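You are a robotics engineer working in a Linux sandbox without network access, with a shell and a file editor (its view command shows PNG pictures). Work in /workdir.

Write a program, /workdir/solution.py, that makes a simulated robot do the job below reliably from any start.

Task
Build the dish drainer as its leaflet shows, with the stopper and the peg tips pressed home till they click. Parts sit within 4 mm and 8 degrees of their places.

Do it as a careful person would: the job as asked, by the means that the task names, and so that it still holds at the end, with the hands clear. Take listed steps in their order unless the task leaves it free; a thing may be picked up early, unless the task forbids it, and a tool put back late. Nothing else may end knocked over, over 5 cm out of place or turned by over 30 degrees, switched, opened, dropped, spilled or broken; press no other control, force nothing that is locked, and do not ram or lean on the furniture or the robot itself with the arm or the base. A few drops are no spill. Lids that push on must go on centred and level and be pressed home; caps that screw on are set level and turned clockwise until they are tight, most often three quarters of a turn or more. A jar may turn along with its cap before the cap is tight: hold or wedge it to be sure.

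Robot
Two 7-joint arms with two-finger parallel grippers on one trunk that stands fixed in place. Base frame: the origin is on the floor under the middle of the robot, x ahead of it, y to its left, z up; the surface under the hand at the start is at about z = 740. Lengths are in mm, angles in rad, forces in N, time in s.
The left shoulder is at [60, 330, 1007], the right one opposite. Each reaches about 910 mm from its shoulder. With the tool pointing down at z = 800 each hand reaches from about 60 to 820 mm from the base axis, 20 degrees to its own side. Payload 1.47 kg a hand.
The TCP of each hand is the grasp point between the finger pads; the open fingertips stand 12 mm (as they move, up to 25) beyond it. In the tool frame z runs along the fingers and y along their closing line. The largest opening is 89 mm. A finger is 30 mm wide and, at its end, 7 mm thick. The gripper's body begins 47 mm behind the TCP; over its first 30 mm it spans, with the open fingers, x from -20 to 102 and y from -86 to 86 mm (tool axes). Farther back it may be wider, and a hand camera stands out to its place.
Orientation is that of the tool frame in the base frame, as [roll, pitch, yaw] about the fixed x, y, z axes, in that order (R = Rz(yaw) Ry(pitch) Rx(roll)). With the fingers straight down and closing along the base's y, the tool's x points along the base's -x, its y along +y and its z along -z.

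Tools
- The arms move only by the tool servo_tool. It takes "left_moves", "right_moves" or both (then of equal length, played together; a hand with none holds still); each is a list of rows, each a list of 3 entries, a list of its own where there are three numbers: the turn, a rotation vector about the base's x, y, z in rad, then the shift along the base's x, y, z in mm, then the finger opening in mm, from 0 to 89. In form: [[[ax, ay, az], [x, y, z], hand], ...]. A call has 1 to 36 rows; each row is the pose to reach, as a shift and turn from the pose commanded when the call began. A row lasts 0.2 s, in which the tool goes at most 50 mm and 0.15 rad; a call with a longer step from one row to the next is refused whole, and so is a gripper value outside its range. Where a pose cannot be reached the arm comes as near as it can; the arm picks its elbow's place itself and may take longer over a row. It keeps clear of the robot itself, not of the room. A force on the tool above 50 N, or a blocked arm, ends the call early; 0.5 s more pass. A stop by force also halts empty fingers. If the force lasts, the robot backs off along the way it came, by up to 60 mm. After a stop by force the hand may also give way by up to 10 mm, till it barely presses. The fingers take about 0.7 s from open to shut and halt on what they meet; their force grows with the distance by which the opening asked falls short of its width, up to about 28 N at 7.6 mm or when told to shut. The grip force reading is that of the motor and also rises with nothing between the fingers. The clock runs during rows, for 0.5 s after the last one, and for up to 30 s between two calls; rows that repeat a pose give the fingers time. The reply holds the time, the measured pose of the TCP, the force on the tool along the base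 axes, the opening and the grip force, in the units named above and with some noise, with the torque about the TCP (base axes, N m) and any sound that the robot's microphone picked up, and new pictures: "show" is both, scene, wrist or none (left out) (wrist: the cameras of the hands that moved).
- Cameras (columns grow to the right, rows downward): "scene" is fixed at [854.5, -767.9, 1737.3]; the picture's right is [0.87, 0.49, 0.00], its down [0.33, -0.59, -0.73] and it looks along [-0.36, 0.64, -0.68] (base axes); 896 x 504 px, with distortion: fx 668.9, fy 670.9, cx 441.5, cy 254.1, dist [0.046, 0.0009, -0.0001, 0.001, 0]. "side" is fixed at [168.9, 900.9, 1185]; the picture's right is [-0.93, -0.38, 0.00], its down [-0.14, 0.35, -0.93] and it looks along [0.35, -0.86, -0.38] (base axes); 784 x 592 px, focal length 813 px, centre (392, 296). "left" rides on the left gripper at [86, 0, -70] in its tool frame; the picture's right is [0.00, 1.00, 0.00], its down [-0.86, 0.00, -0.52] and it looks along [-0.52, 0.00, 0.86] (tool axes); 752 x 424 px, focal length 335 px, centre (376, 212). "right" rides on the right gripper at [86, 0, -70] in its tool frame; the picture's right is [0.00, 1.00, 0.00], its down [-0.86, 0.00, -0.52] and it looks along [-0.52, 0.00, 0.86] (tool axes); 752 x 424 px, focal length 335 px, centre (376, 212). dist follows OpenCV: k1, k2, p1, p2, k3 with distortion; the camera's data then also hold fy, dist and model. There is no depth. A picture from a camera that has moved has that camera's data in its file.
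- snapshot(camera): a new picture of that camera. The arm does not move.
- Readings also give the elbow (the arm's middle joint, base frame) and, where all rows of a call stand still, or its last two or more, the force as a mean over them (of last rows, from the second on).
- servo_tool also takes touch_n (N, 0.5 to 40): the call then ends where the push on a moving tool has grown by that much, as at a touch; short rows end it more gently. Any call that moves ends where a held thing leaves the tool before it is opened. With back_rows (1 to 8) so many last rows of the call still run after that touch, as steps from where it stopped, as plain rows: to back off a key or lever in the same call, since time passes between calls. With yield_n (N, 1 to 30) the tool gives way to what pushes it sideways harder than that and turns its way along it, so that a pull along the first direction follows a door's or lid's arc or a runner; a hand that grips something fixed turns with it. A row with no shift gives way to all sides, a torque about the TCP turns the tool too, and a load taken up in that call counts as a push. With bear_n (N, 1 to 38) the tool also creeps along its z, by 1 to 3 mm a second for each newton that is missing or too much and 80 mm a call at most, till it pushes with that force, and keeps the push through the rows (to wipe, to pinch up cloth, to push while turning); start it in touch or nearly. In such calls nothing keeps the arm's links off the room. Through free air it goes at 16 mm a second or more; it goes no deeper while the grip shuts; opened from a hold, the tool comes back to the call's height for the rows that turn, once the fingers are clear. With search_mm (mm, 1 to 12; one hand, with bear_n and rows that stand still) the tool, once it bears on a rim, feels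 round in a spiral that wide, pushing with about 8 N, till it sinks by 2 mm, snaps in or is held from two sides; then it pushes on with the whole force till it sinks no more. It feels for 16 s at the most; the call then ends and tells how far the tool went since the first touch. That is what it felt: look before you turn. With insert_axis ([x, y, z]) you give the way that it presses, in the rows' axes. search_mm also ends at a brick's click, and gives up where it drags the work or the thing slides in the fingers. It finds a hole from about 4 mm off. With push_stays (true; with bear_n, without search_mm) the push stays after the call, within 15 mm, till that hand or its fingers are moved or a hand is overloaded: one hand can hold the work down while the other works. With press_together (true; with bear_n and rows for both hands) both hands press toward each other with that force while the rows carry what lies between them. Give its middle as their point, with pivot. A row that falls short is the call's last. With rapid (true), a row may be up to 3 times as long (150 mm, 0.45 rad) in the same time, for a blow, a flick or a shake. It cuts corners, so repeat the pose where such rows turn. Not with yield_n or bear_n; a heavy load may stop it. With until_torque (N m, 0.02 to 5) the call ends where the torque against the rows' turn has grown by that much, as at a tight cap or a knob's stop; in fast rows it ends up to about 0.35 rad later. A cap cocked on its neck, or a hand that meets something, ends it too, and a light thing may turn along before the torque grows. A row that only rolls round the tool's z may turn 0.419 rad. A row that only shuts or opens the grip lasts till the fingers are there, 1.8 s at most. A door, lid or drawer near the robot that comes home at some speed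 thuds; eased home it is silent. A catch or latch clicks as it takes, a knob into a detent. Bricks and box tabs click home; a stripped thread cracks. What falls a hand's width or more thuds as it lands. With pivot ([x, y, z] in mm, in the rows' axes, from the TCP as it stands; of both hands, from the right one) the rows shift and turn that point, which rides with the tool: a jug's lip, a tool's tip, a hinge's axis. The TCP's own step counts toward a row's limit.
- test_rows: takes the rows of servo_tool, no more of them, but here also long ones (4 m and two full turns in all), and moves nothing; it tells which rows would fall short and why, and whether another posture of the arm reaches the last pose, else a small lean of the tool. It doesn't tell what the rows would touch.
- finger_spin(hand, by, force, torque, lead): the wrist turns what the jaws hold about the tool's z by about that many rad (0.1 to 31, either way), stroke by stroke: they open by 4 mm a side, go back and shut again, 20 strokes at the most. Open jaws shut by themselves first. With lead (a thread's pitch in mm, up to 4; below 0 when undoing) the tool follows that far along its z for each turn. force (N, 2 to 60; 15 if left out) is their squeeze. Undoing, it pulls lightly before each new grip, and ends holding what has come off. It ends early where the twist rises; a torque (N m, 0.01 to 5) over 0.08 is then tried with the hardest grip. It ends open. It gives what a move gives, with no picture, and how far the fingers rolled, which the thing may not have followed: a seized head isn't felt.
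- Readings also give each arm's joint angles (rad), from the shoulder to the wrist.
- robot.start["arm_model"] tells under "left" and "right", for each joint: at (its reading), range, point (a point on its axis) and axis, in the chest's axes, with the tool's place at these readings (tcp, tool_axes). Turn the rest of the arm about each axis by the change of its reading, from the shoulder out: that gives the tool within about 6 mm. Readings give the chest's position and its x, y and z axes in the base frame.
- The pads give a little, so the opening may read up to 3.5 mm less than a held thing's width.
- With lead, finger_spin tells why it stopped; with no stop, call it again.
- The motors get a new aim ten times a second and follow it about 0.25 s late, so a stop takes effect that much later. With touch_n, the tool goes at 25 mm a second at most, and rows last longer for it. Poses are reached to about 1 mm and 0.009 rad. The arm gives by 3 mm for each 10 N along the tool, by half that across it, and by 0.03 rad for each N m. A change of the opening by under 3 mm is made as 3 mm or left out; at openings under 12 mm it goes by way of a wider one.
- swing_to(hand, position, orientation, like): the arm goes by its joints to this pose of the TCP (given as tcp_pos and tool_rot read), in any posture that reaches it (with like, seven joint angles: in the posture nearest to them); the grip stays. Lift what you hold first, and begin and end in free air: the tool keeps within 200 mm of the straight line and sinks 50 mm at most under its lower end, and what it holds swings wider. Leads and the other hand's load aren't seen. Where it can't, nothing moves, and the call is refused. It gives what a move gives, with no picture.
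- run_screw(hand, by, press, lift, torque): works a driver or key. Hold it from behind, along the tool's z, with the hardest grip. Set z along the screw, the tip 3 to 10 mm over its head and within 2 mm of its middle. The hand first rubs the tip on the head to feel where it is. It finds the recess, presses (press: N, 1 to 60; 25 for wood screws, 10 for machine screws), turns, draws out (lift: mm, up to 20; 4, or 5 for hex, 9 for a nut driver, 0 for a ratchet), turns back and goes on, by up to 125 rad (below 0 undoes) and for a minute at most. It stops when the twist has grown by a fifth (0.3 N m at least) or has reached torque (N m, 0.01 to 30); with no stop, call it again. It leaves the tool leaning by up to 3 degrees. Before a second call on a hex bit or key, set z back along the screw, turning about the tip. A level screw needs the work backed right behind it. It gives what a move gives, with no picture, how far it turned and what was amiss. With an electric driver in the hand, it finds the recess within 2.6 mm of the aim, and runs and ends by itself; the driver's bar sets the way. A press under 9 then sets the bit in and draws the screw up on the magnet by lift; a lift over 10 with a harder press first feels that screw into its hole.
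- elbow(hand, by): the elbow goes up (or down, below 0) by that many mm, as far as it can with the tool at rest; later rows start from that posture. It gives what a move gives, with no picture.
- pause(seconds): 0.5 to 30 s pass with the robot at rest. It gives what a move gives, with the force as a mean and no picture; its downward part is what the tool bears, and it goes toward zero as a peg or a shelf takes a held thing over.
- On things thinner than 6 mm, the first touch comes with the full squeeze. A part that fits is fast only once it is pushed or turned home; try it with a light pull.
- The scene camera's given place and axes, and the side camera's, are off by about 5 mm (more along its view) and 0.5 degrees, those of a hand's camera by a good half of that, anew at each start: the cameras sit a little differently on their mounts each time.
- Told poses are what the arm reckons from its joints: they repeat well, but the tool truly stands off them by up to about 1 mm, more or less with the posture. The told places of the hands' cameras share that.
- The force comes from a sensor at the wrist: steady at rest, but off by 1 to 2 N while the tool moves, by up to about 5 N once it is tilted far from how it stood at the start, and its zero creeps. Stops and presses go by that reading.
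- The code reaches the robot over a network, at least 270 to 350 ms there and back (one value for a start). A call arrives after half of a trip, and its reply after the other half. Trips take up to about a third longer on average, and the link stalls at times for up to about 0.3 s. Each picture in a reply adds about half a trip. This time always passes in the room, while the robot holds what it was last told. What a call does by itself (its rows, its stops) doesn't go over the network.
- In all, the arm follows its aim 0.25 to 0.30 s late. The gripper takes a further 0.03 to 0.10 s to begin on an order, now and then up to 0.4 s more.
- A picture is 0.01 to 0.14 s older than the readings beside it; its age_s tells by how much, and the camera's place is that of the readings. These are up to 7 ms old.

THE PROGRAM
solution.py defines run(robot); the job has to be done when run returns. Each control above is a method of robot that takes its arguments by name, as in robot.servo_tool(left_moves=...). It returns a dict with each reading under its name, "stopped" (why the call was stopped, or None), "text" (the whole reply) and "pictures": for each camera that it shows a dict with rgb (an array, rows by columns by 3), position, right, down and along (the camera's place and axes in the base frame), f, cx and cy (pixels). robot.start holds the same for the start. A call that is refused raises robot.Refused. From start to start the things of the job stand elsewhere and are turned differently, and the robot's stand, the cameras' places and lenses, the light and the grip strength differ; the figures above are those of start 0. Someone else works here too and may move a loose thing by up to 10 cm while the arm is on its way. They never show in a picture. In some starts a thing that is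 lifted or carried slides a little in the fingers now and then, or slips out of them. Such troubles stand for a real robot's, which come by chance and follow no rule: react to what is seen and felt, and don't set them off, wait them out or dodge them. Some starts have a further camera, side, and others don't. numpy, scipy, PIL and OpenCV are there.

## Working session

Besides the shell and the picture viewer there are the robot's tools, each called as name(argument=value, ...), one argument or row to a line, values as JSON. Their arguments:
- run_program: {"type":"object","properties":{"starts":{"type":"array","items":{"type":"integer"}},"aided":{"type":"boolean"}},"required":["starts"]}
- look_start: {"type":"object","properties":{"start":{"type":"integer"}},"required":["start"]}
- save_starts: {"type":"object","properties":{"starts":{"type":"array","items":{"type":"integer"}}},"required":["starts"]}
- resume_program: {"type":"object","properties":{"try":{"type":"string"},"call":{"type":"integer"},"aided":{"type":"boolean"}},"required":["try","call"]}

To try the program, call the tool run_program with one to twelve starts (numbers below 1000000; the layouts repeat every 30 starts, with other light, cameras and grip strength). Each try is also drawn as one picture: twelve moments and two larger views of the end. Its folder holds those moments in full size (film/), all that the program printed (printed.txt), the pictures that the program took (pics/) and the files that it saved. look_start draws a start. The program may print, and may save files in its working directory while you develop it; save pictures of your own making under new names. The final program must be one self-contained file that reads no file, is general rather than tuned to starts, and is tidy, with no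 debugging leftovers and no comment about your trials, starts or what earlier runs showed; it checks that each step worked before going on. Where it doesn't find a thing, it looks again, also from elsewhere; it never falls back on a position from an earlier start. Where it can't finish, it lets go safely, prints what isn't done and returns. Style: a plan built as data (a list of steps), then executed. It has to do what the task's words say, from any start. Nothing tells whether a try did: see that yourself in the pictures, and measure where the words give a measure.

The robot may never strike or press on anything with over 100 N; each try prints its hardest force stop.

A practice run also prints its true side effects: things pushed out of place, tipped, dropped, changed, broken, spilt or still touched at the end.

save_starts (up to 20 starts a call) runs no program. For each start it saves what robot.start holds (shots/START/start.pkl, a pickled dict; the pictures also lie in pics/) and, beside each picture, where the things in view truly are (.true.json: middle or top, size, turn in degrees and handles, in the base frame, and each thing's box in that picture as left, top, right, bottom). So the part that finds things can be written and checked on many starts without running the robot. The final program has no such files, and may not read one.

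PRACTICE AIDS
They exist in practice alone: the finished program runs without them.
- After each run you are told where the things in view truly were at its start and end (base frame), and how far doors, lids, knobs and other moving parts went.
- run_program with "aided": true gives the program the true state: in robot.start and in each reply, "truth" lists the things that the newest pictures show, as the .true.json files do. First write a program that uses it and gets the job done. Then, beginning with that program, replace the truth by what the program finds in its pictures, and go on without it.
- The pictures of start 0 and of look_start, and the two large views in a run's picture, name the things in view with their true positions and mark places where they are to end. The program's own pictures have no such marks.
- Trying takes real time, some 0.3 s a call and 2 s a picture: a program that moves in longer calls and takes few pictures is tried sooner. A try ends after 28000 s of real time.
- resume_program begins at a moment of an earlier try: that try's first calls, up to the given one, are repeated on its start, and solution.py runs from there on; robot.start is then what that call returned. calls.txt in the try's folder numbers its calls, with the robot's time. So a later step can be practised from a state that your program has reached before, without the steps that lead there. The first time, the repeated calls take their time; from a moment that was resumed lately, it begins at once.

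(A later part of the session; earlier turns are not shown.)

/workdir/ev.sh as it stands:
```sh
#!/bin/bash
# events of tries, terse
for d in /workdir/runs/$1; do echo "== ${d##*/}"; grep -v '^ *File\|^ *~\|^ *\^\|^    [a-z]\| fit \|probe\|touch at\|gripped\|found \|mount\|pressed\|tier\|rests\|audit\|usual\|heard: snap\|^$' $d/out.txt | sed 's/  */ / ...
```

run_program(
  starts=[17,3,22,14],
)

```text
start 17: the program ran to its end; ended at 756 s after 295 calls; force stops 0; side effects: dry base is still touched; picture: runs/025_start17/film.png
truly, at the start (base frame, mm): bamboo rail middle [350.0, 217.0, 750.0], turned -76.0 degrees; bamboo rail middle [400.0, -33.0, 750.0], turned -81.0 degrees; plate hoop middle [429.0, 353.0, 794.0], turned -2.0 degrees; plate hoop middle [465.0, 352.0, 794.0], turned -2.0 degrees; plate hoop middle [501.0, 351.0, 794.0], turned -2.0 degrees; plate hoop middle [537.0, 350.0, 794.0], turned -2.0 degrees; plate hoop middle [573.0, 349.0, 794.0], turned -2.0 degrees; plate hoop middle [609.0, 348.0, 794.0], turned -2.0 degrees; glass peg middle [555.0, -303.0, 801.0], turned 93.0 degrees; glass peg middle [510.0, -306.0, 801.0], turned 93.0 degrees; glass peg middle [465.0, -308.0, 801.0], turned 93.0 degrees; cream cutlery holder middle [761.0, -225.0, 790.0], turned 3.0 degrees; divider middle [599.0, -301.0, 800.0], turned -87.0 degrees; divider middle [643.0, -299.0, 800.0], turned -87.0 degrees; peg tip middle [334.0, 35.0, 750.0], turned -6.0 degrees; peg tip middle [405.0, -188.0, 750.0], turned -163.0 degrees
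truly, at the end (base frame, mm): bamboo rail middle [602.0, 133.0, 755.0], turned -90.0 degrees; bamboo rail middle [464.0, 76.0, 755.0], turned -94.0 degrees; plate hoop middle [429.0, 353.0, 794.0], turned -2.0 degrees; plate hoop middle [465.0, 352.0, 794.0], turned -2.0 degrees; plate hoop middle [501.0, 351.0, 794.0], turned -2.0 degrees; plate hoop middle [537.0, 350.0, 794.0], turned -2.0 degrees; plate hoop middle [573.0, 349.0, 794.0], turned -2.0 degrees; plate hoop middle [609.0, 348.0, 794.0], turned -2.0 degrees; glass peg middle [555.0, -303.0, 801.0], turned 93.0 degrees; glass peg middle [510.0, -306.0, 801.0], turned 93.0 degrees; glass peg middle [465.0, -308.0, 801.0], turned 93.0 degrees; cream cutlery holder middle [761.0, -225.0, 790.0], turned 3.0 degrees; divider middle [599.0, -301.0, 800.0], turned -87.0 degrees; divider middle [643.0, -299.0, 800.0], turned -87.0 degrees; peg tip middle [334.0, 35.0, 750.0], turned -6.0 degrees; peg tip middle [405.0, -188.0, 750.0], turned -163.0 degrees
RuntimeError('too many troubles') cpu 181.1 calls 295 undone ['rail 2 on', 'hoop 1 in', 'hoop 2 in', 'hoop 3 in'] 5 troubles

start 3: the program ran to its end; ended at 755 s after 332 calls; force stops 0; side effects: dry stand is still touched; picture: runs/025_start3/film.png
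truly, at the start (base frame, mm): bamboo rail middle [358.0, 226.0, 750.0], turned -86.0 degrees; bamboo rail middle [301.0, -114.0, 750.0], turned -96.0 degrees; plate hoop middle [417.0, 323.0, 794.0], turned -1.0 degrees; plate hoop middle [453.0, 323.0, 794.0], turned -1.0 degrees; plate hoop middle [489.0, 322.0, 794.0], turned -1.0 degrees; plate hoop middle [525.0, 322.0, 794.0], turned -1.0 degrees; plate hoop middle [561.0, 321.0, 794.0], turned -1.0 degrees; plate hoop middle [597.0, 321.0, 794.0], turned -1.0 degrees; glass peg middle [428.0, -337.0, 801.0], turned 93.0 degrees; glass peg middle [383.0, -339.0, 801.0], turned 93.0 degrees; glass peg middle [338.0, -341.0, 801.0], turned 93.0 degrees; cream cutlery holder middle [600.0, -214.0, 790.0], turned -86.0 degrees; divider middle [472.0, -335.0, 800.0], turned -87.0 degrees; divider middle [517.0, -333.0, 800.0], turned -87.0 degrees; peg tip middle [321.0, 62.0, 750.0], turned 133.0 degrees; peg tip middle [375.0, -434.0, 750.0], turned -83.0 degrees
truly, at the end (base frame, mm): bamboo rail middle [358.0, 226.0, 750.0], turned -86.0 degrees; bamboo rail middle [301.0, -114.0, 750.0], turned -96.0 degrees; plate hoop middle [417.0, 323.0, 794.0], turned -1.0 degrees; plate hoop middle [453.0, 323.0, 794.0], turned -1.0 degrees; plate hoop middle [489.0, 322.0, 794.0], turned -1.0 degrees; plate hoop middle [525.0, 322.0, 794.0], turned -1.0 degrees; plate hoop middle [561.0, 321.0, 794.0], turned -1.0 degrees; plate hoop middle [597.0, 321.0, 794.0], turned -1.0 degrees; glass peg middle [428.0, -337.0, 801.0], turned 93.0 degrees; glass peg middle [383.0, -339.0, 801.0], turned 93.0 degrees; glass peg middle [338.0, -341.0, 801.0], turned 93.0 degrees; cream cutlery holder middle [545.0, -125.0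, 795.0], turned -90.0 degrees; divider middle [440.0, -266.0, 741.0], turned -86.0 degrees; divider middle [563.0, -125.0, 805.0], turned 90.0 degrees; peg tip middle [321.0, 62.0, 750.0], turned 133.0 degrees; peg tip middle [375.0, -434.0, 750.0], turned -83.0 degrees
RuntimeError('too many troubles') cpu 91.3 calls 332 undone ['divider 2', 'peg 1 in ', 'peg 2 in ', 'peg 3 in '] 5 troubles

start 22: the program ran to its end; ended at 963 s after 468 calls; force stops 0; side effects: none; picture: runs/025_start22/film.png
truly, at the start (base frame, mm): bamboo rail middle [389.0, 219.0, 750.0], turned -94.0 degrees; bamboo rail middle [453.0, 14.0, 750.0], turned -94.0 degrees; plate hoop middle [463.0, 381.0, 794.0], turned -2.0 degrees; plate hoop middle [499.0, 380.0, 794.0], turned -2.0 degrees; plate hoop middle [535.0, 379.0, 794.0], turned -2.0 degrees; plate hoop middle [571.0, 377.0, 794.0], turned -2.0 degrees; plate hoop middle [607.0, 376.0, 794.0], turned -2.0 degrees; plate hoop middle [643.0, 375.0, 794.0], turned -2.0 degrees; glass peg middle [602.0, -225.0, 801.0], turned 90.0 degrees; glass peg middle [557.0, -225.0, 801.0], turned 90.0 degrees; glass peg middle [512.0, -225.0, 801.0], turned 90.0 degrees; cream cutlery holder middle [587.0, -141.0, 790.0], turned -93.0 degrees; divider middle [646.0, -225.0, 800.0], turned -90.0 degrees; divider middle [691.0, -225.0, 800.0], turned -90.0 degrees; peg tip middle [398.0, -117.0, 750.0], turned -130.0 degrees; peg tip middle [586.0, -286.0, 750.0], turned -84.0 degrees
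truly, at the end (base frame, mm): bamboo rail middle [652.0, 183.0, 755.0], turned -90.0 degrees; bamboo rail middle [552.0, 182.0, 755.0], turned -90.0 degrees; plate hoop middle [602.0, 110.0, 795.0], turned -90.0 degrees; plate hoop middle [602.0, 255.0, 795.0], turned -90.0 degrees; plate hoop middle [602.0, 226.0, 795.0], turned -90.0 degrees; plate hoop middle [602.0, 197.0, 795.0], turned -90.0 degrees; plate hoop middle [602.0, 168.0, 795.0], turned -90.0 degrees; plate hoop middle [602.0, 139.0, 795.0], turned -90.0 degrees; glass peg middle [602.0, -225.0, 801.0], turned 90.0 degrees; glass peg middle [557.0, -225.0, 801.0], turned 90.0 degrees; glass peg middle [512.0, -225.0, 801.0], turned 90.0 degrees; cream cutlery holder middle [587.0, -141.0, 790.0], turned -93.0 degrees; divider middle [646.0, -225.0, 800.0], turned -90.0 degrees; divider middle [691.0, -225.0, 800.0], turned -90.0 degrees; peg tip middle [398.0, -117.0, 750.0], turned -130.0 degrees; peg tip middle [391.0, -167.0, 750.0], turned -33.0 degrees
 cpu 129.2 calls 468 undone [] 3 troubles

start 14: the program ran to its end; ended at 1084 s after 493 calls; force stops 0; side effects: none; picture: runs/025_start14/film.png
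truly, at the start (base frame, mm): bamboo rail middle [258.0, 177.0, 750.0], turned -100.0 degrees; bamboo rail middle [261.0, -70.0, 750.0], turned -115.0 degrees; plate hoop middle [372.0, 276.0, 794.0], turned 5.0 degrees; plate hoop middle [408.0, 279.0, 794.0], turned 5.0 degrees; plate hoop middle [444.0, 282.0, 794.0], turned 5.0 degrees; plate hoop middle [480.0, 285.0, 794.0], turned 5.0 degrees; plate hoop middle [516.0, 288.0, 794.0], turned 5.0 degrees; plate hoop middle [552.0, 291.0, 794.0], turned 5.0 degrees; glass peg middle [406.0, -346.0, 801.0], turned 81.0 degrees; glass peg middle [361.0, -339.0, 801.0], turned 81.0 degrees; glass peg middle [317.0, -332.0, 801.0], turned 81.0 degrees; cream cutlery holder middle [474.0, -238.0, 790.0], turned -103.0 degrees; divider middle [449.0, -352.0, 800.0], turned -99.0 degrees; divider middle [494.0, -359.0, 800.0], turned -99.0 degrees; peg tip middle [241.0, -279.0, 750.0], turned -138.0 degrees; peg tip middle [624.0, -191.0, 750.0], turned 58.0 degrees
truly, at the end (base frame, mm): bamboo rail middle [502.0, 82.0, 755.0], turned -90.0 degrees; bamboo rail middle [402.0, 82.0, 755.0], turned -90.0 degrees; plate hoop middle [451.0, 155.0, 795.0], turned 90.0 degrees; plate hoop middle [452.0, 126.0, 795.0], turned 90.0 degrees; plate hoop middle [451.0, 97.0, 795.0], turned 90.0 degrees; plate hoop middle [451.0, 68.0, 795.0], turned 90.0 degrees; plate hoop middle [451.0, 39.0, 795.0], turned 90.0 degrees; plate hoop middle [452.0, 8.0, 795.0], turned 90.0 degrees; glass peg middle [406.0, -346.0, 801.0], turned 81.0 degrees; glass peg middle [361.0, -339.0, 801.0], turned 81.0 degrees; glass peg middle [317.0, -332.0, 801.0], turned 81.0 degrees; cream cutlery holder middle [474.0, -238.0, 790.0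], turned -103.0 degrees; divider middle [449.0, -352.0, 800.0], turned -99.0 degrees; divider middle [494.0, -359.0, 800.0], turned -99.0 degrees; peg tip middle [241.0, -279.0, 750.0], turned -138.0 degrees; peg tip middle [624.0, -191.0, 750.0], turned 58.0 degrees
 cpu 154.3 calls 493 undone [] 3 troubles
```

```bash
cd /workdir && ./ev.sh '025*'
```

```text
== 025_start14
rail 1|rail 2| INJECT drop 8 21| | inspected [309.7 -3.1 750.6 84.5 1.4] 0.82 905 flat 0.82| FOUND rail [309.9 -3.2 750.6 84.5 0. ] None|rail 2|hoop 1|hoop 2| #217 heard: thud| INJECT drop 21 33| | inspected [560.5 136.6 770.4 114.2 112.6] 0.87 1027 flat 0.47| FOUND hoop [560.5 136.6 770.4 114.2 112.6] None|hoop 2| pick right ODD [-50. -20.5 40.6 -90. 105. ] 11.3 24 pass| odd [ 1.4 -0.6 -0.6 -0.5 -0.7 0.5] 0.69 245|hoop 3| afresh 1 [-0.8 0.2 -0.5 -0.2 0.9 -0.2] 0.77 0.91|hoop 4|hoop 5| #374 heard: thud| INJECT drop 9 38| | inspected [560.2 15.5 771.6 64. 118.2] 0.94 994 flat 0.4| FOUND hoop [560.2 15.5 771.6 64. 118.2] None|hoop 5| pick right ODD [-46.9 -17.2 16. 70.2 90. ] 8.4 -31 pass| odd [-1.2 -0.1 2.5 -4. -1. -1. ] 0.49 129|hoop 6|The dish drainer is built.|cpu 154.3 calls 493|

== 025_start17
rail 1|rail 2| TROUBLE the rail is not where it was| inspected [389.7 22.7 750. -82.1 176.2] 0.88 958 flat 0.82| FOUND rail [389.7 22.7 750. 97.9 3.8] None|rail 2| INJECT drop 7 16| | inspected [465.1 77. 757.2 -94.1 93.8] 0.87 705 flat 0.83| FOUND rail [465.1 77. 757.2 85.9 86.2] None|rail 2| pick right ODD [75. 14. 10. -0. 90.] 23.1 86 pass| TROUBLE the fingers met something| inspected [465. 77.1 756.4 -94.1 94.3] 0.87 703 flat 0.84| FOUND rail [464.7 77.1 755.3 -94.1 90. ] None|rail 2| pick left ODD [-75. 14. 10. 0. 90.] 24.1 -94 pass| TROUBLE the fingers met something| inspected [464.8 77. 755.8 85.8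 86. ] 0.91 704 flat 0.86| FOUND rail [464.8 77. 755.8 85.8 86. ] None|rail 2| pick left ODD [ 0. 14. 10. 180. 90.] 33.3 -94 pass| TROUBLE the fingers met something|cpu 181.1 calls 295|

== 025_start22
rail 1| INJECT drop 18 24| | inspected [610.2 186.5 755.3 89.9 0.6] 0.94 976 flat 0.94| FOUND rail [610.2 186.5 755.3 89.8 0. ] None|rail 1|rail 2|hoop 1| #182 heard: thud, thud| INJECT drop 16 45| | inspected [432.6 394.5 754.6 73.3 88.4] 0.92 693 flat 0.65| FOUND hoop [432.6 394.5 754.6 73.3 88.4] None|hoop 1|hoop 2|hoop 3|hoop 4|hoop 5|hoop 6| pick left ODD [ 53.4 17.1 16. -84.6 90. ] 7.2 -17 pass| odd [-0. -0.1 0.9 -0.8 0.8 -0.2] 0.94 446| INJECT drop 12 28| | inspected [550.5 86.8 758.8 17.8 77.5] 0.91 1032 flat 0.52| FOUND hoop [550.5 86.8 758.8 17.8 77.5] None|hoop 6| pick left ODD [ 50. -20.5 40.6 -90. 105. ] 10.2 -72 pass| odd [-0.1 -0.4 0.3 -0.3 0.2 0. ] 0.81 224|The dish drainer is built.|cpu 129.2 calls 468|

== 025_start3
cutlery holder|divider 1| #111 heard: thud| INJECT drop 38 49| | inspected [ 440.6 -265.6 742.8 -86.2 90.7] 0.89 417 flat 0.87| FOUND divider [ 440.8 -265.6 742.8 93.7 90. ] None|divider 1| afresh 1 [-0.4 0.2 0.2 0. 0.2 0. ] 0.93 0.84|divider 2| pick right ODD [ 0. 21.8 96. -180. 90. ] 23.4 4 pass| TROUBLE the fingers met something| inspected [ 439.7 -265.7 742.2 -86.1 90.6] 0.91 476 flat 0.9| FOUND divider [ 439.8 -265.7 742.2 93.8 90. ] None|divider 2| pick left ODD [ 0. 24.9 93.9 90. 75. ] 26.3 4 pass| TROUBLE the fingers met something| inspected [ 439.6 -265.7 742. -86.1 90.7] 0.93 477 flat 0.92| FOUND divider [ 439.8 -265.6 742. 93.8 90. ] None|divider 2| pick right ODD [ 0. 26.2 80.8 -90. 120. ] 26.8 4 pass| TROUBLE the fingers met something| inspected [ 439.7 -265.8 742.4 -86. 91.1] 0.9 476 flat 0.88| FOUND divider [ 439.8 -265.7 742.7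 93.8 90. ] None|divider 2| pick right ODD [-0. 21.8 76. -0. 90. ] 27.5 4 pass| TROUBLE the fingers met something|cpu 91.3 calls 332|
```

```bash
cd /workdir; wc -l src/*.py; cat build.sh; cat src/00_head.py src/10_geometry.py src/20_parts.py
```

```text
   24 src/00_head.py
  149 src/10_geometry.py
  365 src/20_parts.py
  357 src/30_vision.py
  187 src/40_hand.py
   28 src/50_plan.py
  162 src/60_room.py
  153 src/65_choice.py
  523 src/70_job.py
 1948 total
#!/bin/bash
cd /workdir; cat src/[0-8]*.py > solution.py
if [ "$1" != final ]; then cat debug_tail.py >> solution.py; fi
if [ -n "$2" ]; then cat $2 >> solution.py; fi
python3 -c "import solution" && wc -l solution.py
"""Builds the dish drainer in the order of its leaflet.

The hand cameras find the parts by matching edge models, and are themselves calibrated
on the tray. PLAN lists the steps. For each, a grasp is chosen that is in reach and clear
of everything, the part is picked up, measured in the fingers together with its place,
pushed home by feel, and looked at once more. Lengths are in mm, angles in rad, forces in N.
"""
import copy
import math
from contextlib import suppress
from dataclasses import dataclass, field, replace
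from functools import cached_property
from itertools import islice, product

import cv2
import numpy as np
from scipy import fft, ndimage
from scipy.spatial import KDTree
from scipy.spatial.transform import Rotation

TABLE_Z = 740.0
DEG = math.pi / 180


# ---------------------------------------------------------------- geometry

AHEAD, SIDEWAYS, UP = np.eye(3)


def pose(position=(0, 0, 0), rotation=None):
    """A rigid motion as a 4 x 4 matrix."""
    T = np.eye(4)
    T[:3, 3] = position
    if rotation is not None:
        T[:3, :3] = rotation
    return T


def turn(x=0.0, y=0.0, z=0.0):
    """The pose that turns by a rotation vector."""
    return pose(rotation=Rotation.from_rotvec([x, y, z]).as_matrix())


def shift(x=0.0, y=0.0, z=0.0):
    return pose((x, y, z))


def upright(x, y, z, yaw=0.0):
    return shift(x, y, z) @ turn(z=yaw)


def inverse(T):
    return pose(-T[:3, :3].T @ T[:3, 3], T[:3, :3].T)


def apply(T, points):
    return np.asarray(points, float) @ T[:3, :3].T + T[:3, 3]


def rotvec(T):
    return Rotation.from_matrix(T[:3, :3]).as_rotvec()


def twist(six):
    """The pose of a shift and a rotation vector."""
    return shift(*six[:3]) @ turn(*six[3:])


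def untwist(T):
    return np.r_[T[:3, 3], rotvec(T)]


def yaw_of(T):
    return math.atan2(T[1, 0], T[0, 0])


def lean_of(T):
    return math.acos(min(1.0, max(-1.0, T[2, 2])))


def norm(v):
    return float(np.linalg.norm(v))


def unit(v):
    return v / np.maximum(np.linalg.norm(v, axis=-1, keepdims=True), 1e-9)


def wrap(angle, period=2 * math.pi):
    return (angle + period / 2) % period - period / 2


def triads(triangles):
    """For each triangle, the axes of a frame that is fixed to it."""
    along = unit(triangles[:, 1] - triangles[:, 0])
    normal = unit(np.cross(along, triangles[:, 2] - triangles[:, 0]))
    return np.stack([along, np.cross(normal, along), normal], axis=-1)


def sides(triangles):
    return np.linalg.norm(triangles - np.roll(triangles, 1, axis=1), axis=-1)


def circle(radius, z, x=0.0, y=0.0, n=24):
    a = np.arange(n) * 2 * math.pi / n
    return np.c_[x + radius * np.cos(a), y + radius * np.sin(a), np.full(n, float(z))]


def oblong(half_x, half_y, z, corner=0.0, x=0.0, y=0.0):
    """A level rectangle with round corners, anticlockwise from above."""
    points = []
    for k, (sx, sy) in enumerate([(1, 1), (-1, 1), (-1, -1), (1, -1)]):
        for a in (np.linspace(0, 1, 5) if corner else [0.5]):
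            a = (k + a) * math.pi / 2
            points.append([x + sx * (half_x - corner) + corner * math.cos(a),
                           y + sy * (half_y - corner) + corner * math.sin(a), z])
    return np.array(points, float)


def lathe(profile, x=0.0, y=0.0):
    return np.vstack([circle(r, z, x, y) for r, z in profile])


class Box:
    """A solid box, for clearances and for what hides what."""

    def __init__(self, T, half):
        self.T, self.half = T, np.asarray(half, float)

    @staticmethod
    def between(low, high):
        low, high = np.asarray(low, float), np.asarray(high, float)
        return Box(pose((low + high) / 2), np.abs(high - low) / 2)

    @staticmethod
    def along(a, b, half):
        """A square bar from one point to another."""
        way = unit(b - a)
        axis = unit(np.cross(UP, way) + (1e-6, 0, 0))
        return Box(shift(*(a + b) / 2) @ turn(*axis * math.acos(way[2])), (half, half, norm(b - a) / 2))

    def moved(self, T):
        return Box(T @ self.T, self.half)

    def local(self, points):
        return (points - self.T[:3, 3]) @ self.T[:3, :3]

    def distance(self, points):
        """Signed distance of each point from the surface."""
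        d = np.abs(self.local(points)) - self.half
        return np.linalg.norm(np.maximum(d, 0), axis=-1) + np.minimum(d.max(axis=-1), 0)

    def hides(self, eye, points, margin=0.0):
        """Which of the points have this box between them and the eye."""
        start = self.local(eye)
        ray = self.local(points) - start
        ray[np.abs(ray) < 1e-9] = 1e-9
        a, b = (-self.half - margin - start) / ray, (self.half + margin - start) / ray
        enter, leave = np.minimum(a, b).max(axis=-1), np.maximum(a, b).min(axis=-1)
        return (enter < leave) & (leave > 0) & (enter < 1 - (2 + 2 * margin) / np.linalg.norm(ray, axis=-1))

    def skin(self, step):
        """Points spread over the surface."""
        axes = [np.linspace(-h, h, max(2, math.ceil(2 * h / step) + 1)) for h in self.half]
        grid = np.stack(np.meshgrid(*axes), -1).reshape(-1, 3)
        return apply(self.T, grid[(np.abs(grid) > self.half - 1e-6).any(axis=1)])


def lowest(boxes, T):
    """The height of the lowest corner of boxes that ride on a pose."""
    return min(box.T[2, 3] - np.abs(box.T[2, :3]) @ box.half for box in (box.moved(T) for box in boxes))


# ---------------------------------------------------------------- the hand's shape

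PAD_HALF = 15.0
FINGERS_DOWN = turn(x=math.pi)


def fingertip(opening):
    """How far the fingertips stand beyond the TCP; they swing on 55 mm links."""
    return math.sqrt(55 ** 2 - (opening / 2 - 9) ** 2) - 30


def tilt_of(tool):
    """By how many degrees the fingers are tilted from straight down; the camera side rises with the tilt."""
    return math.degrees(math.atan2(tool[2, 0], -tool[2, 2]))


def finger_boxes(opening):
    tip, side = fingertip(opening), opening / 2
    boxes = []
    for s in (-1, 1):
        boxes += [Box.between((-PAD_HALF, s * side, tip - 38), (PAD_HALF, s * (side + 7), tip)),
                  Box.between((-PAD_HALF, s * (side + 6), tip - 42), (PAD_HALF, s * (side + 13), tip - 7)),
                  Box.between((-PAD_HALF, s * (side + 2), -50), (PAD_HALF, s * (side + 19), tip - 36))]
    return boxes


def body_boxes(opening):
    tip, side = fingertip(opening), opening / 2
    boxes = [Box.between((-24, -54, -100), (31, 54, -47)), Box.between((-40, -52, -165), (40, 52, -100)),
             Box.between((-58, -20, -124), (-30, 20, -84)), Box.between((35, -8, -126), (88, 8, -88)),
             Box.between((74, -15, -101), (111, 15, -63)), Box.between((-55, -55, -300), (55, 55, -165))]
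    for s in (-1, 1):
        boxes += [Box.between((-9, s * side, -88), (9, s * (side + 32), tip - 46)),
                  Box.between((-9, s * side, -88), (9, s * (0.8 * side + 54), 1.8 * tip - 80))]
    return boxes


# ---------------------------------------------------------------- the things

@dataclass
class Edge:
    """An edge that a camera can see.

    style is "outline" (of convex pieces), "rim" (an anticlockwise loop on a face that looks
    towards facing), "line" (an open rim) or "wire". looks lists colours, each with +1 where
    the inside has more of it than the outside and -1 where it has less.
    """
    style: str
    pieces: list
    looks: tuple
    trust: float = 1.0
    radius: float = 0.0
    sunk: bool = False
    facing: tuple = (0, 0, 1)


@dataclass
class Grasp:
    """The tool's pose on a part. A usual grasp comes and goes along the part's axis, any other along the fingers."""
    tool: np.ndarray
    width: float
    opening: float
    cost: float
    usual: bool = True

    def backed(self, by):
        return shift(z=by) @ self.tool if self.usual else self.tool @ shift(z=-by)


@dataclass
class Span:
    """Where a part can be pinched however it lies: along axis, or across it for a rod. The fingertips go depth past point.

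    The edges of a plate can also be pinched somewhat askew.
    """
    point: tuple
    axis: tuple
    width: float
    depth: float
    rod: bool = False
    edges: bool = False

    def frames(self, T):
        """Yields the ways to pinch a part at this pose: a frame with y along the closing line, the width and the depth."""
        for side in (1, -1):
            axis = side * T[:3, :3] @ self.axis
            closing = np.cross(UP, axis) if self.rod else axis
            if norm(closing[:2]) < (0.3 if self.rod else 0.5):
                continue
            closing = unit(closing)
            faces = [np.cross(closing, axis)] if self.rod else [face for face in T[:3, :3].T if abs(face @ closing) < 0.5]
            top = max(faces + [-face for face in faces], key=lambda face: face[2])
            frame, roll = pose(apply(T, self.point), np.c_[np.cross(closing, top), closing, top]), math.asin(closing[2])
            for askew in (0, roll / 2, roll) if self.edges and abs(roll) > 4 * DEG else [0]:
                if abs(askew) < 28 * DEG:
                    yield frame @ turn(x=-askew), self.width * math.cos(askew), self.depth + self.width / 2 * abs(math.sin(askew))


@dataclass(eq=False)
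class Kind:
    """A kind of thing; its frame stands in the middle of its foot.

    folds is its symmetry about z, 0 if round; a reversible thing is the same upside down.
    proof is the share of its edges that must be seen.
    """
    name: str
    edges: list
    solids: list
    folds: int
    grasps: list = field(default_factory=list)
    proof: float = 0.45
    reversible: bool = False
    spans: list = field(default_factory=list)

    def __post_init__(self):
        self.skin = np.vstack([box.T[:3, 3] for box in self.solids] + [box.skin(8) for box in self.solids])
        self.height = self.skin[:, 2].max()
        self.middle = shift(z=self.height / 2)
        self.flip = self.middle @ turn(y=math.pi) @ inverse(self.middle)
        self.size = np.ptp(self.skin, axis=0).max()
        self.small = self.size < 30

    def turns(self):
        n = self.folds or 24
        return [turn(z=2 * math.pi * k / n) for k in range(n)]

    def bottom(self, T):
        return min(apply(T, piece)[:, 2].min() - edge.radius for edge in self.edges for piece in edge.pieces)

    def lift(self, grasp):
        """How far the hand draws back to clear the thing, or rises to draw it out of its rack."""
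        ends = apply(grasp.tool, [(x, 0, fingertip(grasp.width)) for x in (-PAD_HALF, PAD_HALF)])
        return max(self.height - ends[:, 2].min() + 10, 34) if grasp.usual else 40

    def odd_grasps(self, T, tilts=(0, 15, -15, 30, -30, 45, -40, 60), depths=(0, 5)):
        """Grasps from above of a thing at any pose, clear of the table and of the thing itself."""
        grasps = []
        ways = [(span, *way) for span in self.spans for way in span.frames(T)]
        for (span, frame, width, depth), deeper in product(ways, depths):
            cost = 1 + norm(span.point - self.middle[:3, 3]) / 40 - deeper / 3 + 3 * abs(frame[2, 1]) + (depth - span.depth) / 3
            for grasp in pinches(-depth - deeper, width, 13, tilts, cost=cost):
                tool = frame @ grasp.tool
                sunk = TABLE_Z + 0.3 - lowest(finger_boxes(width) + finger_boxes(grasp.opening), tool)
                tool = shift(z=max(sunk, 0)) @ tool
                own = apply(inverse(tool) @ T, self.skin)
                shut = width * (1.42 if span.rod else 1) + 3
                if (sunk < 1.5 and -50 < tilt_of(tool) < 75 and lowest(body_boxes(grasp.opening), tool) > TABLE_Z + 4
                        and all(box.distance(own).min() > 0 for box in finger_boxes(shut) + body_boxes(shut))):
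                    grasps.append(Grasp(inverse(T) @ tool, grasp.width, grasp.opening, grasp.cost + slant(tilt_of(tool)) / 3, usual=False))
        return grasps

    def laid_flat(self, T):
        """The nearest pose in which the thing stands or lies square on a level floor."""
        up = T[2, :3]
        axes = np.eye(3) if self.folds else np.array([UP, unit(up * (1, 1, 0))])
        axis = axes[np.abs(axes @ up).argmax()]
        swing = Rotation.align_vectors([up], [axis * np.sign(axis @ up)])[0]
        return T @ self.middle @ pose(rotation=swing.as_matrix()) @ inverse(self.middle)

    def rests(self):
        """Poses on the floor in many attitudes, the lowest first."""
        rests = []
        for lean in np.linspace(0, math.pi / 2, 5) if self.reversible else np.linspace(0, math.pi, 9):
            ways = max(1, 2 * round(4 * math.sin(lean))) if self.folds else 1
            for k in range(ways):
                T = turn(y=lean) @ turn(z=k * math.pi / ways)
                rests.append(shift(z=-self.bottom(T)) @ T)
        return sorted(rests, key=lambda T: (T @ self.middle)[2, 3])


BRIGHT, DARK = (("light", 1),), (("light", -1),)
TEAL, RED, WOOD = (("teal", 1),), (("red", 1),), (("wood", 1),)
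PALE = (("light", 1), ("wood", -1), ("light", -0.5))


def block(half_x, half_y, low, high, corner=0.0):
    return np.vstack([oblong(half_x, half_y, z, corner) for z in (low, high)])


def post(half_x, half_y, low, high, x=0.0, y=0.0):
    return Box.between((x - half_x, y - half_y, low), (x + half_x, y + half_y, high))


def walls(half_x, half_y, thick, high):
    return ([post(thick / 2, half_y, 0, high, x=s * (half_x - thick / 2)) for s in (-1, 1)]
            + [post(half_x, thick / 2, 0, high, y=s * (half_y - thick / 2)) for s in (-1, 1)])


def slant(tilt):
    """The cost of a tilt of the tool."""
    return tilt / 20 if tilt > 0 else -tilt / 10


def pinches(floor, width, spare, tilts, x=0.0, heading=0.0, cost=0.0):
    """Grasps about the upright line at x, with the fingers' lowest corner at height floor."""
    grasps = []
    for tilt in tilts:
        side = math.copysign(1, tilt)
        corner = (x - side * (PAD_HALF - 13 * min(abs(tilt) / 45, 1)), 0, floor)
        tool = (turn(z=heading) @ shift(*corner) @ turn(y=-tilt * DEG) @ FINGERS_DOWN
                @ shift(side * PAD_HALF, 0, -fingertip(width)))
        grasps.append(Grasp(tool, width, width + spare, cost + slant(tilt)))
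    return grasps


def hoop_wire(on_arch, on_leg=1):
    """Points along the middle of a hoop's wire."""
    a, leg = np.linspace(0, math.pi, on_arch), np.linspace((50, 0, 3), (50, 0, 55.3), on_leg, endpoint=False)
    return np.vstack([leg, np.c_[50 * np.cos(a), 0 * a, 55.3 + 42.3 * np.sin(a)], leg[::-1] * (-1, 1, 1)])


def wire_boxes(points, radius):
    return [Box(shift(*(a + b) / 2) @ turn(y=-math.atan2(b[2] - a[2], b[0] - a[0])),
                (norm(b - a) / 2 + 1, radius, radius + 0.5)) for a, b in zip(points, points[1:])]


def printed(points):
    """Points of the leaflet, given across it and up its slope."""
    return np.array([(u, v * math.cos(60 * DEG), v * math.sin(60 * DEG)) for u, v in points])


FLOOR = 4.8
RAIL_X, RAIL_Y, PIN_X = -67.5, 50.0, 96.0
HOLES = [(k - 2.5) * 29.0 for k in range(6)]
SOCKETS = [(74.5, y) for y in (72.0, 0.0, -72.0)]
DRAIN, SEAT = (140.6, -62.0), (140.5, 42.0)
PINS = [(RAIL_X + x, y) for x in (-PIN_X, PIN_X) for y in (-RAIL_Y, RAIL_Y)]
TILTS = (0, 10, 20, 30, 40, 50, -12, -25)

TRAY = Kind(
    "tray",
    [Edge("outline", [block(180, 110.3, 0, 20.5, 8)], DARK, trust=0.3)]
    + [Edge("outline", [lathe([(4.1, 5), (4.1, 16), (3.3, 18)], *p)], BRIGHT) for p in PINS]
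    + [Edge("rim", [circle(6.25, 25.6, *p)], DARK) for p in SOCKETS]
    + [Edge("rim", [circle(10.65, 26.7, *p)], BRIGHT, trust=0.5) for p in SOCKETS]
    + [Edge("rim", [circle(8.95, 10.2, *DRAIN)], DARK), Edge("rim", [circle(13.1, 10.2, *DRAIN)], BRIGHT, trust=0.5),
       Edge("rim", [oblong(32, 57.8, 13.5, 0, *SEAT)], BRIGHT, trust=0.3)],
    walls(180, 110, 5, 21) + [post(180, 110, 0, FLOOR), post(13, 13, 0, 10, *DRAIN)] + [wall.moved(shift(*SEAT)) for wall in walls(32, 58, 3.4, 13)]
    + [post(4, 4, 0, 19, *p) for p in PINS] + [post(10.5, 10.5, 0, 27, *p) for p in SOCKETS],
    folds=1)

STOPPER = Kind(
    "stopper",
    [Edge("outline", [lathe([(8, 0), (8.7, 5.5)]), lathe([(13, 5.5), (13, 8.6)]), lathe([(7, 8.6), (7, 22), (5.6, 23.4)])], RED)],
    [post(13, 13, 0, 8.6), post(7, 7, 0, 23.4)],
    folds=0, grasps=pinches(10.5, 14, 14, TILTS), spans=[Span((0, 0, z), UP, 14, 4, rod=True) for z in (15, 20)])

RAIL = Kind(
    "rail",
    [Edge("outline", [block(105, 10, 0, 20)], WOOD, trust=0.4)]
    + [Edge("rim", [circle(4.3 if abs(x) == PIN_X else 3.5, 10 + 10 * s, x)[::s]], DARK, facing=(0, 0, s))
       for x in (-PIN_X, *HOLES, PIN_X) for s in (1, -1)],
    [post(105, 10, 0, 20)],
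    folds=2, reversible=True, grasps=sum((pinches(4, 20, 14, (0, 15, 30, -15), x=x, cost=abs(x) / 15) for x in (0, -30, 30)), []),
    spans=[Span((x, 0, 10), axis, 20, 6) for x in (-75, -50, 0, 50, 75) for axis in (SIDEWAYS, UP)])

HOOP = Kind(
    "hoop",
    [Edge("wire", [hoop_wire(25)], PALE, radius=3.05)]
    + [Edge("line", [s * circle(1.9, 0, 50)[np.arange(-4, 5)]], PALE, facing=(s, 0, 0)) for s in (-1, 1)],
    wire_boxes(hoop_wire(7), 3),
    folds=2, grasps=pinches(69, 6, 8, (0, 15, 30), x=36), proof=0.4,
    spans=[Span((x, 0, z), axis, 6, 2.2, rod=axis is UP) for x in (-50, 50) for z in (16, 38) for axis in (UP, AHEAD)]
    + [Span((0, 0, 97), AHEAD, 6, 2.2, rod=True)])

HOLDER = Kind(
    "holder",
    [Edge("outline", [np.vstack([block(54, 28, 0, 99.8, 4), oblong(53.4, 27.4, 100.4, 3.4)])], PALE, trust=0.5),
     Edge("rim", [oblong(51.5, 25.3, 100, 2.7)], DARK)]
    + [Edge("rim", [circle(1.75, 2 + 2 * s, x + dx, y, n=12)[::s]], DARK, sunk=s > 0, facing=(0, 0, s))
       for x in (-35.3, 0, 35.3) for dx in (-5, 5) for y in (-11.3, 0, 11.3) for s in (1, -1)],
    walls(54, 28, 2.7, 100),
    folds=2, grasps=pinches(70, 56, 18, TILTS)
    + pinches(78, 2.7, 14, (0, 20, 30, 40, 50), heading=math.pi / 2, cost=3.0), proof=0.4,
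    spans=[Span((x, 0, z), SIDEWAYS, 56, 8) for x in (-38, 38) for z in (18, 50, 82)]
    + [Span((x, y, 92), AHEAD, 2.7, 5) for x in (-52.65, 52.65) for y in (-8, 8)])
for wall_pinch in HOLDER.grasps[len(TILTS):]:
    wall_pinch.tool = shift(x=52.65) @ wall_pinch.tool

DIVIDER = Kind(
    "divider",
    [Edge("outline", [block(24, 1.5, 0, 112)], TEAL)],
    [post(24, 1.5, 0, 112)],
    folds=2, reversible=True, grasps=pinches(90, 3, 13, (0, 15, -12)) + pinches(99, 48, 12, (0, 10, 20, 30, 40), heading=math.pi / 2, cost=2.0),
    spans=[Span((0, 0, z), AHEAD, 48, 1.1, edges=True) for z in (16, 36, 56, 76, 96)]
    + [Span((x, 0, z), SIDEWAYS, 3, 4) for x in (-14, 14) for z in (16, 96)])

PEG = Kind(
    "peg",
    [Edge("outline", [lathe([(5, 0), (6, 1), (6, 102)]), lathe([(4.5, 102), (4.5, 114), (3.6, 115)])],
          (("wood", 1), ("light", 1), ("light", -0.5)))],
    [post(6, 6, 0, 115)],
    folds=0, grasps=pinches(70, 12, 14, TILTS), proof=0.4, spans=[Span((0, 0, z), UP, 12, 5, rod=True) for z in (14, 35, 60, 85)])

TIP = Kind(
    "tip",
    [Edge("outline", [lathe([(9, 0), (9, 15.3), (7.8, 18.5), (5.3, 20.2), (1, 21)])], TEAL),
     Edge("rim", [circle(4.6, 0)[::-1]], DARK, facing=-UP)],
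    [post(9, 9, 0, 21)],
    folds=0, grasps=pinches(3, 18, 14, TILTS), spans=[Span((0, 0, z), UP, 18, 7, rod=True) for z in (8, 13)])

RACK_HOLES = [36 * (k - 2.5) for k in range(6)]
HOOP_RACK = Kind(
    "hoop rack",
    [Edge("outline", [block(105, 10, 0, 20) + (0, y, 0) for y in (-50, 50)] + [block(105, 45, 0, 4)], WOOD, trust=0.4)]
    + [Edge("rim", [oblong(105, 10, 20, y=y)], WOOD + BRIGHT, trust=0.4) for y in (-50, 50)]
    + [Edge("rim", [circle(3.5, 20, x, y, n=12)], DARK) for x in RACK_HOLES for y in (-50, 50)],
    [post(105, 10, 0, 20, y=-50), post(105, 10, 0, 20, y=50), post(105, 60, 0, 5)],
    folds=2)

BLOCK_HOLES, BLOCK_SLOTS = (-90, -45, 0), (44, 89)
PEG_BLOCK = Kind(
    "peg block",
    [Edge("outline", [block(113, 35, 0, 25)], WOOD), Edge("rim", [oblong(113, 35, 25)], WOOD + BRIGHT, trust=0.5)]
    + [Edge("rim", [circle(6.3, 25, x)], DARK, trust=0.5) for x in BLOCK_HOLES],
    [post(113, 35, 0, 25)],
    folds=2)

LEAFLET_FACE = (0, -math.sin(60 * DEG), math.cos(60 * DEG))
LEAFLET = Kind(
    "leaflet",
    [Edge("rim", [printed(p)], DARK, facing=LEAFLET_FACE)
     for p in ([(45, 17.5), (157, 17.5), (157, 86), (45, 86)], [(-197.5, 222), (-129.5, 196), (-106.5, 225), (-171.5, 248)])]
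    + [Edge("line", [printed([(-165.5, 52), (-68.5, 18), (-35.5, 55)])], DARK, facing=LEAFLET_FACE)]
    + [Edge("line", [printed([(u, 131), (u + 70, 107), (u + 90, 135)])], DARK, facing=LEAFLET_FACE)
       for u in (-196.5, -95.5, 5.5, 106)],
    [Box(turn(x=60 * DEG) @ shift(0, 150, -4), (212, 158, 6)), post(150, 75, 0, 110, y=140), post(212, 100, 0, 4, y=100)],
    folds=1, proof=0.4)

RACKED = {
    HOOP_RACK: [(HOOP, upright(x, 0, 4, math.pi / 2)) for x in RACK_HOLES],
    PEG_BLOCK: [(PEG, upright(x, 0, 4)) for x in BLOCK_HOLES] + [(DIVIDER, upright(x, 0, 4, math.pi / 2)) for x in BLOCK_SLOTS],
}


class Thing:
    """A thing in the room. It moves along with its host: a rack, the tray, another part or a hand."""

    def __init__(self, kind, T, host=None):
        self.kind, self.host = kind, host
        self.T = T

    @property
    def T(self):
        return self.host.T @ self.local if self.host else self.local

    @T.setter
    def T(self, T):
        self.local = twist(untwist(inverse(self.host.T) @ T if self.host else T))

    def attach(self, host):
        T, self.host = self.T, host
        self.T = T

    def stands(self):
        return lean_of(self.T) < (15 if self.kind.small else 5) * DEG

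    def middle(self):
        return (self.T @ self.kind.middle)[:3, 3]

    def boxes(self):
        T = self.T
        return [b.moved(T) for b in self.kind.solids]
```

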